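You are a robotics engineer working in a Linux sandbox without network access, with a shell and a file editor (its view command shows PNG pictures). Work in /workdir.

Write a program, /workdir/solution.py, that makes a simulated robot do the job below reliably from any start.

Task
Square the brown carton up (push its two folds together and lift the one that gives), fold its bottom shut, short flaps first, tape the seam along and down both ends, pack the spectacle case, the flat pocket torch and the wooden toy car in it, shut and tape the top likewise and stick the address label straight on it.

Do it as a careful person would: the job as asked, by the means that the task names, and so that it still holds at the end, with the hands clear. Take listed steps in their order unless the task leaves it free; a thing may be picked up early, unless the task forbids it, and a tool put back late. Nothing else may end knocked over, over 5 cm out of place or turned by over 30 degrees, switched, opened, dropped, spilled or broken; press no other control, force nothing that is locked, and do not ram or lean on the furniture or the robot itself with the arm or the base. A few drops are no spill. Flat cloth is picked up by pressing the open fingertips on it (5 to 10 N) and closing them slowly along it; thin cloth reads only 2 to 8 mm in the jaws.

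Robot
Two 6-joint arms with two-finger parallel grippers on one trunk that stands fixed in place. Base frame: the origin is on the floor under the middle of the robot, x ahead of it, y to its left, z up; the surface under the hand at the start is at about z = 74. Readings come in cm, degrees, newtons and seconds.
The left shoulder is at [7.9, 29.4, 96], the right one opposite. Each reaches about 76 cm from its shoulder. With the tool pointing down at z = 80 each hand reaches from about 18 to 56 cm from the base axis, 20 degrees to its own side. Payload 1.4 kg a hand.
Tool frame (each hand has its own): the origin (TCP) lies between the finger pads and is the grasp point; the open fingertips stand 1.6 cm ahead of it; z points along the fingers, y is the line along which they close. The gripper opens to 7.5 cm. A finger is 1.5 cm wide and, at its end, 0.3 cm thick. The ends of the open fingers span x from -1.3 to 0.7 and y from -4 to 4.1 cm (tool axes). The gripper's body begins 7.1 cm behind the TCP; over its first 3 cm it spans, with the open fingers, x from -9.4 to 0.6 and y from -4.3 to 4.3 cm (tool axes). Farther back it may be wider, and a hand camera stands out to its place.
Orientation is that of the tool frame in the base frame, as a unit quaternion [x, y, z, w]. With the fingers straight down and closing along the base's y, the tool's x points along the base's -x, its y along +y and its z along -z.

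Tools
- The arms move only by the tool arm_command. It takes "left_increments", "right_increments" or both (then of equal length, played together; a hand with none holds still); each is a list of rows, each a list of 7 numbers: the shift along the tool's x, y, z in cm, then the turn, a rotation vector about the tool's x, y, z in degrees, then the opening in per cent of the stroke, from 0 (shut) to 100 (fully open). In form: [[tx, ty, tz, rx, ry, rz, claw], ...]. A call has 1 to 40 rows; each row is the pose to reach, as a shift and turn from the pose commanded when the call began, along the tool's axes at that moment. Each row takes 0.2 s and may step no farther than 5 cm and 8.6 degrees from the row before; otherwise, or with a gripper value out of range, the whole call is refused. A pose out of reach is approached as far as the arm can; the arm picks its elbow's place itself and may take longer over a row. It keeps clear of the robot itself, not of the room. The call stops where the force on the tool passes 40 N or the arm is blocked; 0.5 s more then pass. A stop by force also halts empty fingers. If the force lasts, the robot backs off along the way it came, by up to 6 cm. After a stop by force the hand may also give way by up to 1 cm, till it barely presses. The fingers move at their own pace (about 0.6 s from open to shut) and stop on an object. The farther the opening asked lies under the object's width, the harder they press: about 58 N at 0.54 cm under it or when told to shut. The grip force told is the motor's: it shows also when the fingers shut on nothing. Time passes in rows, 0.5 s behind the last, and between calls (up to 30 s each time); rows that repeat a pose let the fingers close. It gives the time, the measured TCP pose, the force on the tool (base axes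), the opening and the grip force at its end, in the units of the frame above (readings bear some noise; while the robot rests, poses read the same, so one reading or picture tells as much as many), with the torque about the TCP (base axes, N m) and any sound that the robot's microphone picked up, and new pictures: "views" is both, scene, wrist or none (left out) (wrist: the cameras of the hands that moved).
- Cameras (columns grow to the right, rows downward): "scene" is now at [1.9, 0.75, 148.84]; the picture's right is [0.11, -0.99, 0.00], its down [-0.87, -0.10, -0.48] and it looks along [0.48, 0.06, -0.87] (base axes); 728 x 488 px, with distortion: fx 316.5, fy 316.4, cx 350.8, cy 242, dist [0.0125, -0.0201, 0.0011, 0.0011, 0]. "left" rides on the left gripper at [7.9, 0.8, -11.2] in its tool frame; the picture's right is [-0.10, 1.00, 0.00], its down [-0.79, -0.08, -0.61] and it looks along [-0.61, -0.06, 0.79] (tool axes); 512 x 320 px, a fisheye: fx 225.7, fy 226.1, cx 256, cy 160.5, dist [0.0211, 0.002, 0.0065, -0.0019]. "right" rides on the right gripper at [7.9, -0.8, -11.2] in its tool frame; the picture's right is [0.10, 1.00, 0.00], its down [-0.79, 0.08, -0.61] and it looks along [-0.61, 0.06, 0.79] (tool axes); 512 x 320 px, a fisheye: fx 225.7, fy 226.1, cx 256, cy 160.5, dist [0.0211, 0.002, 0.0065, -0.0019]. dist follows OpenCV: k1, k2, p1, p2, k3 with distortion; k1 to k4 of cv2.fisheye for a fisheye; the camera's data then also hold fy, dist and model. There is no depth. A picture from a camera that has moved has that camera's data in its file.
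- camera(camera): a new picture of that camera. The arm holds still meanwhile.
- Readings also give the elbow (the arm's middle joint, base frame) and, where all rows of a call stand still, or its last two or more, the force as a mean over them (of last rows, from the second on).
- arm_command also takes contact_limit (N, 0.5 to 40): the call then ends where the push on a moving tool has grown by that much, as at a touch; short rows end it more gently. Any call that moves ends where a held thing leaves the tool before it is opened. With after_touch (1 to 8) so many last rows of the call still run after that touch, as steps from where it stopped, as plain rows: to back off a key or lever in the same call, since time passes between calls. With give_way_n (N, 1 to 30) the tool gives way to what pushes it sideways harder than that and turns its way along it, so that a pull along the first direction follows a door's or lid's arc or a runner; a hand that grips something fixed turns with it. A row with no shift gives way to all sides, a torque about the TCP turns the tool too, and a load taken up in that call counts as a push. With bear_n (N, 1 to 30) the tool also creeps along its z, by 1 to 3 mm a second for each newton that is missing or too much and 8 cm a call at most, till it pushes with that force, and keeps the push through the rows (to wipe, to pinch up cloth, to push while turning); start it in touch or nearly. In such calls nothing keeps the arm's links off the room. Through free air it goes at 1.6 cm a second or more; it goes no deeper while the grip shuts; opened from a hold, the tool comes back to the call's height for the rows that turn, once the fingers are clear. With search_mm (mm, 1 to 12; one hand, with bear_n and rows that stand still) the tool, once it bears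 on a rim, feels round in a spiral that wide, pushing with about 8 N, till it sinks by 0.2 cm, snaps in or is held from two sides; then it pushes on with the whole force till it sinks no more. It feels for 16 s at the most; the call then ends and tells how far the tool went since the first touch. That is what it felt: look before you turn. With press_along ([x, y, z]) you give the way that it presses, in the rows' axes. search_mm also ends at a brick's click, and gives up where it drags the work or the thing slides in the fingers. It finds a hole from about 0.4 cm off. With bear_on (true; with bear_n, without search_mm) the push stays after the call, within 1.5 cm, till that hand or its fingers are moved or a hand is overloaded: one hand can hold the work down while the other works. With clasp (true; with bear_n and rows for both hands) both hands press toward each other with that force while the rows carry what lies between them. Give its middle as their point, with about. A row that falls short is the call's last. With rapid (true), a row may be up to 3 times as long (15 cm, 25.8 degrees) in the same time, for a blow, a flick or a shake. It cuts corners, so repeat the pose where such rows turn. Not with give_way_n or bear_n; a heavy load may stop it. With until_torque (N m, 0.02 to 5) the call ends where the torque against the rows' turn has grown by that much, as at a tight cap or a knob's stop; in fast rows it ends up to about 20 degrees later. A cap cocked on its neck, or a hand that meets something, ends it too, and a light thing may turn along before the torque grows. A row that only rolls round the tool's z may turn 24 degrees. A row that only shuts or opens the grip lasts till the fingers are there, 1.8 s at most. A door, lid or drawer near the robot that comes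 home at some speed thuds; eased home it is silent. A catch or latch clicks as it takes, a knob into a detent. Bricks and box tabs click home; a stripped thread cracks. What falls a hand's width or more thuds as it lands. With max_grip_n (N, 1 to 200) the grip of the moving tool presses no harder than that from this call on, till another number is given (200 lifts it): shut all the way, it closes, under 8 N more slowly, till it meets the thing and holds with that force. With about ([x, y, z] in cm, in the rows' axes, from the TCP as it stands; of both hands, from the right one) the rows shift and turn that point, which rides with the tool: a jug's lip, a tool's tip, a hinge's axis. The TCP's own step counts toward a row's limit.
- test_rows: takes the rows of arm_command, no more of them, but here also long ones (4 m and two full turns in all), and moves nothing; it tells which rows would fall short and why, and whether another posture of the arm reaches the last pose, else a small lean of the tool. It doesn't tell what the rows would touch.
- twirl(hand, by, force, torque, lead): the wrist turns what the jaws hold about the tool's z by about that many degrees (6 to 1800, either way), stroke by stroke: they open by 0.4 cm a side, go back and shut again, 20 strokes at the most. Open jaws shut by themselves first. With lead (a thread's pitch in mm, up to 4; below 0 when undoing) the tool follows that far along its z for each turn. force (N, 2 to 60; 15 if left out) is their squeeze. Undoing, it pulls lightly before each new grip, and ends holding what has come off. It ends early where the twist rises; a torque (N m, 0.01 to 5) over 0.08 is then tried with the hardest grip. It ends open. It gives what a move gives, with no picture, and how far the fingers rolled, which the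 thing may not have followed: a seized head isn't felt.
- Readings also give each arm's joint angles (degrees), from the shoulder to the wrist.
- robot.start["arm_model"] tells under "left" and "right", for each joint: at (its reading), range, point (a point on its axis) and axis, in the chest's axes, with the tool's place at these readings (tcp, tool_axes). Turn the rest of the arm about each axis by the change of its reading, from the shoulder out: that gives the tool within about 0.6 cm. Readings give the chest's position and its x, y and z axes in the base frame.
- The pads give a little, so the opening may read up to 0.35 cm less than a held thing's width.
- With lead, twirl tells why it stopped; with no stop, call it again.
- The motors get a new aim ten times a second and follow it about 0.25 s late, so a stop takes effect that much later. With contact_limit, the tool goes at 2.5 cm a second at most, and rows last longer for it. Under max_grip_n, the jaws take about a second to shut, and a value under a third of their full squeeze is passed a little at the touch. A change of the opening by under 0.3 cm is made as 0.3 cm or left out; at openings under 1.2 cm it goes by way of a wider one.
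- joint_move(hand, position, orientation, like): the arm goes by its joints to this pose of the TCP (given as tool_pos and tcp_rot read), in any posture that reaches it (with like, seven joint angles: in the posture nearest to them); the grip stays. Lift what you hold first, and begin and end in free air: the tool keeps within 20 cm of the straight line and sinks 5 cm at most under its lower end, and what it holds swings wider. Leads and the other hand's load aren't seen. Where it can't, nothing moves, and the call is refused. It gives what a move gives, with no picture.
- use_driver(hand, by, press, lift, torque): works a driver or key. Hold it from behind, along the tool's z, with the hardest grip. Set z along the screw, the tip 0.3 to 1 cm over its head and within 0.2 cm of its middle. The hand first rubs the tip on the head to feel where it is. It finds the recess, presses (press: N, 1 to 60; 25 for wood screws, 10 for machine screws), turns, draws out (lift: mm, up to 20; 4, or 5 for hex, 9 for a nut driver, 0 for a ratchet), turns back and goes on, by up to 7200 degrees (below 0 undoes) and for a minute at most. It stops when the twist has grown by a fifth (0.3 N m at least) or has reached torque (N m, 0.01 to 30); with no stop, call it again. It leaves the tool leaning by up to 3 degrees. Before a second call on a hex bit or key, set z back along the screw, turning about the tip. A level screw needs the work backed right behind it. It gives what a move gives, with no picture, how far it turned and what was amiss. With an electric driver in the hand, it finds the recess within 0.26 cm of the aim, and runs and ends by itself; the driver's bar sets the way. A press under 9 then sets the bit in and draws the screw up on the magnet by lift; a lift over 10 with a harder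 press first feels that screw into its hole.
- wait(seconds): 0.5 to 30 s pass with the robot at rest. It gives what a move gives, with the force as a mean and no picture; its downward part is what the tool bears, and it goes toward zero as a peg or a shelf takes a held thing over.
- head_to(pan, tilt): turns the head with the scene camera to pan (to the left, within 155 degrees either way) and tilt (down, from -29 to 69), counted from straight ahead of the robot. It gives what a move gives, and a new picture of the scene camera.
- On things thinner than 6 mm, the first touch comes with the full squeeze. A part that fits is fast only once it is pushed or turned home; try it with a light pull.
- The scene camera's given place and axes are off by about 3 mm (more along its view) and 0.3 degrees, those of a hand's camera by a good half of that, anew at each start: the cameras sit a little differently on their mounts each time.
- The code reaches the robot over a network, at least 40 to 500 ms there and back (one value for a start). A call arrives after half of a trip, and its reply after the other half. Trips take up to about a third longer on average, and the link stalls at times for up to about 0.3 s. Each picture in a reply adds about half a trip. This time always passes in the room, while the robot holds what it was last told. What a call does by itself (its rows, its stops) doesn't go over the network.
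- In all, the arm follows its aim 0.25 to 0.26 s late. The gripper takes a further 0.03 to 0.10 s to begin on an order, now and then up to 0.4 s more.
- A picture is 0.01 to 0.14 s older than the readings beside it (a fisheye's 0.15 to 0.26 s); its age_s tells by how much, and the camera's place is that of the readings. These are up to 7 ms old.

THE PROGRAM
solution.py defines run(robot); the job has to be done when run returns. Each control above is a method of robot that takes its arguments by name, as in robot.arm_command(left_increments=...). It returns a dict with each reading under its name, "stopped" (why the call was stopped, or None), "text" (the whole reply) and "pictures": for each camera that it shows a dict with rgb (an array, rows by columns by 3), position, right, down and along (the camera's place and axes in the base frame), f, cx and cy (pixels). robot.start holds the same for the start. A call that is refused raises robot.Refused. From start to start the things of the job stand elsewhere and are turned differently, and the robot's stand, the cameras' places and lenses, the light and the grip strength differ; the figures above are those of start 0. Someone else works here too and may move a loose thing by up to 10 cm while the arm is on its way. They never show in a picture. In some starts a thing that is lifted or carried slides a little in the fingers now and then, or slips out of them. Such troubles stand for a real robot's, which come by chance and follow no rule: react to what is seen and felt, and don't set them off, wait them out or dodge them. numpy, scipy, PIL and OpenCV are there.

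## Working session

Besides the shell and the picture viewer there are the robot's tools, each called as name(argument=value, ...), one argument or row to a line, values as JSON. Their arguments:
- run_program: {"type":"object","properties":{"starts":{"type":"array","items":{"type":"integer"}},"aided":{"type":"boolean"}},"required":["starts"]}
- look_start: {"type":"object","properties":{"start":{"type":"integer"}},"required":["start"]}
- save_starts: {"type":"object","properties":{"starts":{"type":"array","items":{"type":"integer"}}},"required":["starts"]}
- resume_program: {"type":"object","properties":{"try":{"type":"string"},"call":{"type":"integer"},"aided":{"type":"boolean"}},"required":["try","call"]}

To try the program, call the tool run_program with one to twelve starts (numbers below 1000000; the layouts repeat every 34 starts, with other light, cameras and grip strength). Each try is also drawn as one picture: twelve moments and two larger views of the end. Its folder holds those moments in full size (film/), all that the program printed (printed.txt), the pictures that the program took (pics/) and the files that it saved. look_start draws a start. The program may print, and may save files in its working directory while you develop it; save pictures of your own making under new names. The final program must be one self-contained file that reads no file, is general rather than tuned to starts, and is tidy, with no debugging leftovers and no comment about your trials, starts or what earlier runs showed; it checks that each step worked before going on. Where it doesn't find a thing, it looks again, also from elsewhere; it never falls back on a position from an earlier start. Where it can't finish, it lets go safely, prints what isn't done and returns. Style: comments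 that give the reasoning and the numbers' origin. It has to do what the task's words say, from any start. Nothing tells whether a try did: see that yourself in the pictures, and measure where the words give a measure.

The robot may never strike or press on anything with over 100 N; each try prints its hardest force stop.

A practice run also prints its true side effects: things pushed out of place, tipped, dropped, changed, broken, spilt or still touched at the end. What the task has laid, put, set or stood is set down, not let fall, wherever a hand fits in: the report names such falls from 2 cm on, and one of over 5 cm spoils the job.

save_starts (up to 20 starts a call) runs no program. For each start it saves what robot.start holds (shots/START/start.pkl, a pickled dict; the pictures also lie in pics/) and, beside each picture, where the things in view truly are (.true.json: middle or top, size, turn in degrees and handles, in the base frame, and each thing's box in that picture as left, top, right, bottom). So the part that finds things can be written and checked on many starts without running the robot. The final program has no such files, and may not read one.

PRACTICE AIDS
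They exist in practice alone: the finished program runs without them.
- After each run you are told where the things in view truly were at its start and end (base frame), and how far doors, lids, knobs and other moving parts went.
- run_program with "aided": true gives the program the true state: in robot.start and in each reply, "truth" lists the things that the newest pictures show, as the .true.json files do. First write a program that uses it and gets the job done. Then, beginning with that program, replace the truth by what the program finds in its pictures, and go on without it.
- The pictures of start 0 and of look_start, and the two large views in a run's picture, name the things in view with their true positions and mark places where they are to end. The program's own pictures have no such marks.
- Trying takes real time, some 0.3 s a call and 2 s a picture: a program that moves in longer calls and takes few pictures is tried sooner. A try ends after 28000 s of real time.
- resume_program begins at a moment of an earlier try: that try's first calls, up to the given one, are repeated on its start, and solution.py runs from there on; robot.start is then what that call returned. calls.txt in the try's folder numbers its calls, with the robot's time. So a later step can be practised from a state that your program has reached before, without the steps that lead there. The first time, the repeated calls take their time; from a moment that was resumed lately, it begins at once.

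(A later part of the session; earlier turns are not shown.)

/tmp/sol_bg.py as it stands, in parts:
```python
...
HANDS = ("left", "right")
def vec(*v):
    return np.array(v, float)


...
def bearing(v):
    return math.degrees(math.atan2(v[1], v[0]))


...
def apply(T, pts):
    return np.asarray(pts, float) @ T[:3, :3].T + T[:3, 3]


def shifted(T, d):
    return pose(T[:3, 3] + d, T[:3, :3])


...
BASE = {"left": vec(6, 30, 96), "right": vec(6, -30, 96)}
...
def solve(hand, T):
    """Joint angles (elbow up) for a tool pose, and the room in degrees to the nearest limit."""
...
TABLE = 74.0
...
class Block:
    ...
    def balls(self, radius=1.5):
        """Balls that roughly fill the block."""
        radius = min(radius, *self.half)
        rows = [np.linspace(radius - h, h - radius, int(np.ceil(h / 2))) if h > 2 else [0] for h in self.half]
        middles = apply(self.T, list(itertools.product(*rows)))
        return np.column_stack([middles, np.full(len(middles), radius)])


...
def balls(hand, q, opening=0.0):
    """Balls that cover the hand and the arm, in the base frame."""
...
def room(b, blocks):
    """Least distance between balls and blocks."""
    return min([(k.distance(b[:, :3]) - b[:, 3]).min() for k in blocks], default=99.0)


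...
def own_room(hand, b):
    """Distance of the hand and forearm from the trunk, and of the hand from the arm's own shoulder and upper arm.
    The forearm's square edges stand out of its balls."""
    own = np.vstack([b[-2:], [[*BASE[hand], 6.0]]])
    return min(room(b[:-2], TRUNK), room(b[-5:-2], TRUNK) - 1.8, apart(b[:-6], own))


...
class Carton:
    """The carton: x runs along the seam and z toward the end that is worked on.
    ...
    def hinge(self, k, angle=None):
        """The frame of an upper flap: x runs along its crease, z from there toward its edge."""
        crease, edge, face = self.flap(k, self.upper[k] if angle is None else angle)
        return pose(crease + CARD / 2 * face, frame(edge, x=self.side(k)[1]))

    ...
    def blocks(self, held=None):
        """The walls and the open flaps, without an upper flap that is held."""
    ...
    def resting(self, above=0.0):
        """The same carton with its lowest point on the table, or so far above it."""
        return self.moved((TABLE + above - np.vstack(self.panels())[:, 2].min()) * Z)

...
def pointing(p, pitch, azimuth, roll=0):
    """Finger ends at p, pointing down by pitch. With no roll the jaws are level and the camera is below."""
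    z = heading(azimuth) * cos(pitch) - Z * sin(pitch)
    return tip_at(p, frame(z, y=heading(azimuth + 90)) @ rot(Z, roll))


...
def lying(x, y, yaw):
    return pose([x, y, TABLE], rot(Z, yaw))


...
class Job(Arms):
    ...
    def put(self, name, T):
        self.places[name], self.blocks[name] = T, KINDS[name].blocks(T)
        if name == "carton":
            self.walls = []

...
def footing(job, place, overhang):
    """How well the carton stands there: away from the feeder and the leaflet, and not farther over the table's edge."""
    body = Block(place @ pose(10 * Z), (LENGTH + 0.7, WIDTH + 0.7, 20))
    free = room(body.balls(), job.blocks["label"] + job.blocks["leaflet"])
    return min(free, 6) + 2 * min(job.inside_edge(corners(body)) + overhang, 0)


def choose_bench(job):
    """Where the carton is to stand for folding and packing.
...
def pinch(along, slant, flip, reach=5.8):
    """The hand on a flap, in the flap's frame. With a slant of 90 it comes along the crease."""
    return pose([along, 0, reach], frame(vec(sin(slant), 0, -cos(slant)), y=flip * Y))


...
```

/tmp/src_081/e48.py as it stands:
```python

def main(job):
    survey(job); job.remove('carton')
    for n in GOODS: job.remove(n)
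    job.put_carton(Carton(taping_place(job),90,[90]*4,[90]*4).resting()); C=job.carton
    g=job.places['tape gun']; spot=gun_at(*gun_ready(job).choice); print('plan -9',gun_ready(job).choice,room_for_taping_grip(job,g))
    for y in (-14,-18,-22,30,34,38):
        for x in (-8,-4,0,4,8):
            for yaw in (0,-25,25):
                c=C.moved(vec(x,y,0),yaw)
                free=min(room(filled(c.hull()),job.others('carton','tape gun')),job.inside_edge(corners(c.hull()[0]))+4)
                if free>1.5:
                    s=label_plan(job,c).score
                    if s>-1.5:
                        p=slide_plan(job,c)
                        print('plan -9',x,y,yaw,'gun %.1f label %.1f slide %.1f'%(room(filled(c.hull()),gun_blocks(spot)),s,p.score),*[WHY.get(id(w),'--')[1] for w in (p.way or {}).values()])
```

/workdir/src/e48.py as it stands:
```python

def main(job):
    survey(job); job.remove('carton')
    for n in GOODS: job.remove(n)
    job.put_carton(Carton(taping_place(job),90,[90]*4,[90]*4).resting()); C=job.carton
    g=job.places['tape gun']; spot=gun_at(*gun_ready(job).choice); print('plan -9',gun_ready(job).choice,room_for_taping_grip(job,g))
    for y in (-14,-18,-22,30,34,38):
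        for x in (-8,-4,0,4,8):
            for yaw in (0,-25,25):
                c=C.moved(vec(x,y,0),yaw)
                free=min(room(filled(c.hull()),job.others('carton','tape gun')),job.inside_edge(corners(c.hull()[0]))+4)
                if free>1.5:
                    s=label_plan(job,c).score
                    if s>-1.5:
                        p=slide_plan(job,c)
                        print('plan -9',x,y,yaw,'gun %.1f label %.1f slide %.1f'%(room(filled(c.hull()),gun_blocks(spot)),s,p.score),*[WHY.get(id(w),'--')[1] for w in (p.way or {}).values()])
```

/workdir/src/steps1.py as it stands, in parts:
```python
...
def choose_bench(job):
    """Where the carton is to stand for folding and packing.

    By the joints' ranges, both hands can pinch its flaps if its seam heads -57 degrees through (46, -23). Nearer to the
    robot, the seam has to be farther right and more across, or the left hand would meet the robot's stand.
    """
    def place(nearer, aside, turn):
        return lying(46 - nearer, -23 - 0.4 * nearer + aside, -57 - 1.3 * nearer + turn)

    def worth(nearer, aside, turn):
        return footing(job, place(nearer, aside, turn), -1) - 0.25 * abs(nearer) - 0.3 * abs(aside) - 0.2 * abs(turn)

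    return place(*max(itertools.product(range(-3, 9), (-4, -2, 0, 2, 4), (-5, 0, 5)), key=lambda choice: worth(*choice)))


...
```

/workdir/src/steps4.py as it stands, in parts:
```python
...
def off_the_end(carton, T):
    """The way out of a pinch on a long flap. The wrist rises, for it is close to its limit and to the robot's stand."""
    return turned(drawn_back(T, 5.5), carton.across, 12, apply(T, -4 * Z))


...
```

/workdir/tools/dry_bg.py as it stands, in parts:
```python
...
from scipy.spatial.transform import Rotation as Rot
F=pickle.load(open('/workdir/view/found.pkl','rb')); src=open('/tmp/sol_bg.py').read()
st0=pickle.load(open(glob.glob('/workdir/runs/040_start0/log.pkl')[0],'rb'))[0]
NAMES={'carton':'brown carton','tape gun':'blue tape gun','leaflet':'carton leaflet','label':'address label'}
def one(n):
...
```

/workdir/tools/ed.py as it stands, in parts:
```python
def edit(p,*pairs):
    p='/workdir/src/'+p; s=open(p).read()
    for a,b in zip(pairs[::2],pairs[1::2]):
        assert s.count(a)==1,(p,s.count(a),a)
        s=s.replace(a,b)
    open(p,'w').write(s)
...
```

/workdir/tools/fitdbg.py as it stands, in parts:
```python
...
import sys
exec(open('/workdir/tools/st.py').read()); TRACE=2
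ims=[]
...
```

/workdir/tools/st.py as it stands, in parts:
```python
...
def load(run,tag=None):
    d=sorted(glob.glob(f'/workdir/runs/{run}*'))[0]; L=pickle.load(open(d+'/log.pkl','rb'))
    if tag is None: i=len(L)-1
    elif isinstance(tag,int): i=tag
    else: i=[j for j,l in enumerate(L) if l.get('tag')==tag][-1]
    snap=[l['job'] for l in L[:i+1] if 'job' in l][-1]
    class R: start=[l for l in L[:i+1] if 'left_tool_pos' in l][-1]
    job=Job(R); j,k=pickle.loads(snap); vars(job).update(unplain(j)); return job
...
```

```bash
cd /workdir && cat > /tmp/b12.py <<'E'
import pickle,sys
exec(open('/workdir/tools/st.py').read())
F=pickle.load(open('/workdir/view/found.pkl','rb'))
job=load('081_start46',3)
def setup(n):
    job.places.clear(); job.blocks.clear(); job.walls=[]
    job.outline=F[n]['outline']; job.put('leaflet',F[n]['carton leaflet']); job.put('label',F[n]['address label'])
def pin(carton,k):
    toward=1 if k==1 else -1; best=(-99,)
    for slant in (90,86,82,76):
        held=[carton.hinge(k,a)@pinch(9*toward,-slant*toward,-toward,6.3) for a in (0 if k==1 else -17,30,62,78)]
        way=[shifted(held[0],4.5*carton.hinge(k)[:3,2]),*held,off_the_end(carton,held[-1])]
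        qs=[solve('left',T) for T in way]
        m=min(q[1] for q in qs); o=min(own_room('left',balls('left',q[0],1)) for q in qs)
        r=min(room(balls('left',q[0],1),job.blocks['label']) for q in qs)
        best=max(best,(min(m/5,o,r)-0.03*(90-slant),round(m),round(o,1),round(r,1),slant))
    return best
for n in map(int,sys.argv[1:]):
    setup(n); b=choose_bench(job); print(n,'leaflet',job.places['leaflet'][:2,3].round(),round(bearing(job.places['leaflet'][:3,0])),'label',job.places['label'][:2,3].round(),'bench',b[:2,3],round(bearing(b[:3,0])),footing(job,b,-1))
    res=[]
    for x in np.arange(36,46,1.):
      for y in range(-34,-7,2):
        for yaw in range(-85,-44,5):
            T=lying(x,y,yaw); f=footing(job,T,-1)
            if f<1.5: continue
            c=Carton(T,90,[0,0,0,0],None).resting()
            a=pin(c,1)
            if a[0]<-1.5: continue
            bb=pin(c,3)
            res.append((min(a[0],bb[0],f/4),x,y,yaw,round(f,1),a[1:],bb[1:]))
    for r in sorted(res,reverse=True)[:14]: print(round(r[0],2),*r[1:])
E
./py /tmp/b12.py 12 9 2>&1 | sed 's/np.float64//g'
```

```text
12 leaflet [ 66. -31.] 0 label [63.  6.] bench [ 38.  -26.2] -67 5.587185531754062
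1.5 40.0 -26 -85 6 (12, (3.2), (10.7), 76) (27, (6.0), (11.3), 76)
1.5 40.0 -28 -85 6 (15, (3.2), (11.5), 76) (29, (6.1), (11.8), 76)
1.5 40.0 -30 -85 6 (16, (4.3), (12.3), 82) (30, (6.1), (12.3), 76)
1.5 40.0 -32 -85 6 (19, (4.3), (12.9), 82) (32, (6.2), (12.7), 76)
1.5 40.0 -34 -85 6 (22, (4.7), (12.8), 86) (26, (6.3), (13.3), 76)
1.5 39.0 -26 -85 6 (10, (2.5), (11.6), 76) (28, (5.5), (12.2), 76)
1.5 39.0 -28 -80 6 (9, (2.7), (13.1), 86) (26, (4.9), (14.3), 76)
1.5 39.0 -28 -85 6 (12, (3.6), (12.2), 82) (29, (5.6), (12.7), 76)
1.5 39.0 -30 -80 6 (13, (2.7), (14.0), 86) (29, (4.9), (15.1), 76)
1.5 39.0 -30 -85 6 (15, (3.6), (13.2), 82) (31, (5.7), (13.1), 76)
1.5 39.0 -32 -80 6 (15, (3.5), (13.4), 90) (32, (4.9), (15.5), 76)
1.5 39.0 -32 -85 6 (17, (4.4), (12.6), 86) (32, (5.7), (13.5), 76)
1.5 39.0 -34 -80 6 (18, (3.5), (14.3), 90) (35, (4.9), (16.0), 76)
1.5 39.0 -34 -85 6 (21, (4.2), (13.5), 86) (29, (5.8), (14.1), 76)
9 leaflet [ 71. -21.] -7 label [60. 12.] bench [ 41. -25.] -64 6
1.5 44.0 -22 -85 6 (9, (8.5), (4.2), 90) (25, (6.6), (6.7), 82)
1.5 43.0 -22 -85 6 (8, (8.0), (4.7), 90) (24, (5.9), (7.5), 82)
1.5 43.0 -24 -80 6 (11, (4.0), (9.1), 76) (28, (6.4), (9.1), 76)
1.5 43.0 -24 -85 6 (13, (5.5), (8.2), 76) (26, (6.1), (8.4), 82)
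1.5 43.0 -26 -85 6 (15, (5.5), (9.6), 76) (28, (6.2), (9.3), 82)
1.5 43.0 -28 -85 6 (18, (5.5), (10.6), 76) (31, (6.3), (9.9), 82)
1.5 43.0 -30 -85 6 (19, (7.2), (9.6), 90) (34, (6.4), (10.8), 82)
1.5 43.0 -32 -85 6 (22, (7.0), (11.1), 90) (30, (6.5), (11.9), 82)
1.5 43.0 -34 -85 6 (17, (6.7), (12.6), 90) (28, (5.5), (13.6), 86)
1.5 42.0 -24 -80 6 (10, (3.2), (9.7), 76) (27, (5.9), (9.8), 76)
1.5 42.0 -24 -85 6 (11, (4.7), (8.8), 76) (24, (5.4), (9.1), 82)
1.5 42.0 -26 -75 6 (10, (2.7), (12.2), 82) (25, (5.3), (12.4), 76)
1.5 42.0 -26 -80 6 (13, (3.2), (11.1), 76) (29, (6.0), (10.5), 76)
1.5 42.0 -26 -85 6 (14, (4.7), (10.3), 76) (26, (5.5), (10.0), 82)
```

```bash
cd /workdir && cat src/e40.py; cp src/e40.py src/e48.py; cat >> src/e48.py <<'E'
import os
if 'BENCH' in os.environ: choose_bench=lambda job: lying(*eval(os.environ['BENCH']))
E
./build e48 >/dev/null; run(){ echo "== $1: $2"; BENCH=$2 LIM=0.3 ./py tools/dry.py $1 | cut -c1-150; }; (run 12 39,-28,-72; run 12 40,-29,-76; run 12 39,-30,-70;  run 12 41,-24,-72) > /tmp/a1 & (run 12 40,-26,-72; run 12 39,-26,-76; run 12 40,-28,-68; run 9 42,-27,-68) > /tmp/a2; wait; cat /tmp/a1 /tmp/a2
```

```text
def main(job):
    global TRACE; TRACE=1; KEEP['label']=1
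    do_job(job); mark('done')
== 12: 39,-28,-72
reach the carton's folds l own@0 r own@5 => 12:0.1 
stand the carton up l work6/ball23@9 => 12:-1.0 
hold the short flaps r work10/ball38@3 => 12:-0.1 
clasp the carton l own@0 r work0/ball44@1 => 12:0.1 
stand the carton up l own@0 => 12:0.2 
take a long flap l work5/ball23@2 => 12:0.1 
hold the short flaps r work7/ball38@3 => 12:-0.1 
take a long flap by its end l work3/ball8@3 => 12:-0.1 
== 12: 40,-29,-76
reach the carton's folds l own@0 r own@5 => 12:0.1 
stand the carton up l work6/ball23@11 => 12:-1.0 
take a long flap r q3@0 => 12:-0.0 
hold the short flaps r mate@3 => 12:-0.2 12:-0.2 
clasp the carton l own@0 r work0/ball44@1 => 12:0.1 
stand the carton up l own@0 => 12:0.0 
margin left off_flap => 12:-4.3 
take a long flap l work3/ball29@1 => 12:-2.0 
== 12: 39,-30,-70
reach the carton's folds l own@0 r own@5 => 12:0.1 
stand the carton up l work6/ball23@10 => 12:-1.0 
hold the short flaps r mate@3 => 12:-0.1 12:-0.1 
clasp the carton l own@0 r work0/ball44@1 => 12:0.1 
stand the carton up l own@0 => 12:0.2 
margin left off_flap => 12:-2.2 
take a long flap l work5/ball23@2 => 12:0.1 
take a long flap by its end l work3/ball8@3 => 12:-0.1 
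== 12: 41,-24,-72
reach the carton's folds l own@0 r own@5 => 12:0.1 
stand the carton up l work6/ball23@9 => 12:-1.0 
take a long flap r q5@4 => 12:-0.0 
press a short flap r q3@0 => 12:0.2 
hold the short flaps r mate@3 => 12:-0.3 12:-0.3 
clasp the carton l own@0 r work0/ball44@1 => 12:0.1 
margin left off_flap => 12:-2.6 
take a long flap l work5/ball23@2 => 12:0.1 
== 12: 40,-26,-72
reach the carton's folds l own@0 r own@5 => 12:0.1 
stand the carton up l work6/ball23@8 => 12:-1.0 
take a long flap r q3@0 => 12:-0.1 
hold the short flaps r mate@3 => 12:-0.3 12:-0.3 
clasp the carton l own@0 r work0/ball44@1 => 12:0.1 
stand the carton up l own@0 => 12:0.2 
take a long flap l work5/ball23@2 => 12:0.1 
take a long flap by its end l own@1 => 12:0.1 
== 12: 39,-26,-76
reach the carton's folds l own@0 r own@5 => 12:0.1 
stand the carton up l work6/ball23@10 => 12:-1.0 
take a long flap r q5@4 => 12:-0.1 
press a short flap r q3@0 => 12:0.0 
hold the short flaps r mate@3 => 12:-0.6 12:-0.6 
clasp the carton l own@0 r work0/ball44@1 => 12:0.1 
stand the carton up l own@0 => 12:0.2 
take a long flap l reach@3 => 12:-0.2 
== 12: 40,-28,-68
reach the carton's folds l own@0 r own@5 => 12:0.1 
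stand the carton up l work6/ball23@9 => 12:-1.0 
hold the short flaps r q5@2 => 12:0.0 12:0.0 
clasp the carton l own@0 r work0/ball44@1 => 12:0.1 
stand the carton up l own@0 => 12:0.2 
take a long flap by its end l work3/ball8@3 => 12:-0.1 
== 9: 42,-27,-68
reach the carton's folds l label@7 r tape gun@1 => 9:-1.2 
stand the carton up l own@0 => 9:-0.5 9:0.2 
hold the short flaps r mate@3 => 9:-0.0 9:-0.0 
clasp the carton l own@0 r work0/ball44@1 => 9:0.1 
take a long flap l work5/ball23@2 => 9:0.1 
```

```bash
cd /workdir && cat > /tmp/p.py <<'E'
exec(open('/workdir/tools/ed.py').read())
edit('steps1.py','''        return lying(46 - nearer, -23 - 0.4 * nearer + aside, -57 - 1.3 * nearer + turn)
''','''        return lying(46 - nearer, -23 - 0.13 * nearer * abs(nearer) + aside, -57 - 0.8 * nearer - 0.17 * nearer ** 2 + turn)
''','itertools.product(range(-3, 9), (-4','itertools.product(range(-3, 7), (-4')
E
python3 /tmp/p.py; ./build e40 >/dev/null; LIM=0.05 ./py tools/dry.py -h 12 9 25 22 33 31 | cut -c1-700;  ./py - <<'E'
import pickle,numpy as np
F=pickle.load(open('/workdir/view/found.pkl','rb'))
for n in (5,8,32):
  print(n,{k:(np.round(v[:2,3]).tolist(),round(np.degrees(np.arctan2(v[1,0],v[0,0])))) for k,v in F[n].items() if k!='outline' and v is not None})
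E
```

```text
12: cpu 47 40 -28 -68 moves 8 open 37 -21 -73 -> 38 -4 -119 | 9: cpu 68 41 -26 -65 moves 6 open 34 -17 -87 -> 47 -14 -100 | 25: cpu 80 42 -25 -63 moves 7 slid 44 -22 -100 open 44 -22 -100 -> 41 -30 -119 | 22: cpu 64 43 -24 -61 moves 9 open 35 -35 -85 -> 41 -2 -119 | 33: cpu 51 43 -24 -61 moves 4 open 34 -28 -84 -> 41 -26 -119 | 31: cpu 50 44 -24 -59 moves 3 open 39 -21 -83 -> 38 -34 -130
stand the carton up l work6/ball23@9 => 12:-1.0 
hold the short flaps r mate@3 => 12:-0.0 12:-0.0 25:-0.0 25:-0.0 
margin left off_flap => 12:-3.6 
take a long flap by its end l work3/ball8@3 => 12:-0.1 9:-0.1 25:-0.1 
reach the carton's folds l label@7 r tape gun@1 => 9:-1.1 
stand the carton up l own@0 => 9:-0.5 
hold the short flaps r q5@2 => 9:-0.1 9:-0.1 
slide the carton l label@5 r reach@0 => 25:-1.5 
take a long flap by its end l own@1 => 22:0.0 33:0.0 
margin left squeeze => 22:-7.8 
reach the carton's folds l own@1 r q3@0 => 33:-0.4 
reach the carton's folds l own@1 r own@5 => 31:-0.5 
5 {'brown carton': ([52.0, -24.0], -86), 'blue tape gun': ([72.0, -70.0], -3), 'spectacle case': ([55.0, 6.0], 91), 'wooden toy car': ([42.0, 4.0], 166), 'flat pocket torch': ([75.0, -3.0], 168), 'carton leaflet': ([82.0, -33.0], -7), 'address label': ([73.0, 9.0], -2)}
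8 {'brown carton': ([52.0, -25.0], -89), 'blue tape gun': ([70.0, -63.0], 11), 'spectacle case': ([46.0, 25.0], 23), 'wooden toy car': ([50.0, 14.0], 170), 'flat pocket torch': ([55.0, -1.0], 18), 'carton leaflet': ([91.0, -31.0], 0), 'address label': ([71.0, 8.0], 0)}
32 {'brown carton': ([52.0, -31.0], -87), 'blue tape gun': ([74.0, -60.0], 24), 'spectacle case': ([47.0, 3.0], 55), 'wooden toy car': ([36.0, -2.0], 101), 'flat pocket torch': ([70.0, -21.0], 136), 'carton leaflet': ([90.0, -31.0], -1), 'address label': ([75.0, 1.0], 9)}
```

```bash
cd /workdir && grep -n "^GOODS" -A5 src/see.py; cat > /tmp/b5.py <<'E'
import pickle,sys
exec(open('/workdir/tools/st.py').read())
F=pickle.load(open('/workdir/view/found.pkl','rb'))
for pitch in (50,45,40,35,30,25,20):
  for z in (75.5,77):
    r=max(r for r in np.arange(40,80,.25) if solve('right',pointing(vec(6+r,-30,z),pitch,0))[1]>0)
    b=balls('right',solve('right',pointing(vec(6+r,-30,z),pitch,0))[0],7)
    print(pitch,z,r,round((b[6:,2]-b[6:,3]).min()-TABLE,1),round((b[28:,2]-b[28:,3]).min()-TABLE,1))
T=F[5]['flat pocket torch']; print(T[:3,3],TABLE)
for h in HANDS:
  for e in (-1,1): print(h,math.dist(apply(T,e*4*X)[:2],BASE[h][:2]))
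E
./py /tmp/b5.py
```

```text
153:GOODS = {"spectacle case": ("red", (14.8, 5.2, 3.4)), "wooden toy car": ("lime", (9.6, 4.9, 3.8)),
154-         "flat pocket torch": ("blue", (10.0, 5.0, 3.0))}
155-
156-
157-def good_solids(name, T):
158-    length, width, height = GOODS[name][1]
50 75.5 66.5 1.1 3.9
50 77 66.5 2.6 5.4
45 75.5 68.5 1.0 2.6
45 77 68.5 2.5 4.1
40 75.5 70.25 1.0 1.2
40 77 70.25 2.5 2.7
35 75.5 71.75 -0.2 -0.2
35 77 71.75 1.3 1.3
30 75.5 73.25 -1.6 -1.6
30 77 73.25 -0.1 -0.1
25 75.5 74.25 -2.9 -2.9
25 77 74.5 -1.4 -1.4
20 75.5 75.25 -4.3 -4.3
20 77 75.5 -2.8 -2.8
[75.2 -2.6 74. ] 74.0
left 80.3913972723587
left 72.61612650053198
right 77.81267956576524
right 71.1235859687013
```

```bash
cd /workdir && ./build e40 >/dev/null; rm -rf /tmp/src_082; cp -r src /tmp/src_082; df -h /workdir | tail -1
```

```text
/dev/vda        252G  6.2G   75G   8% /
```

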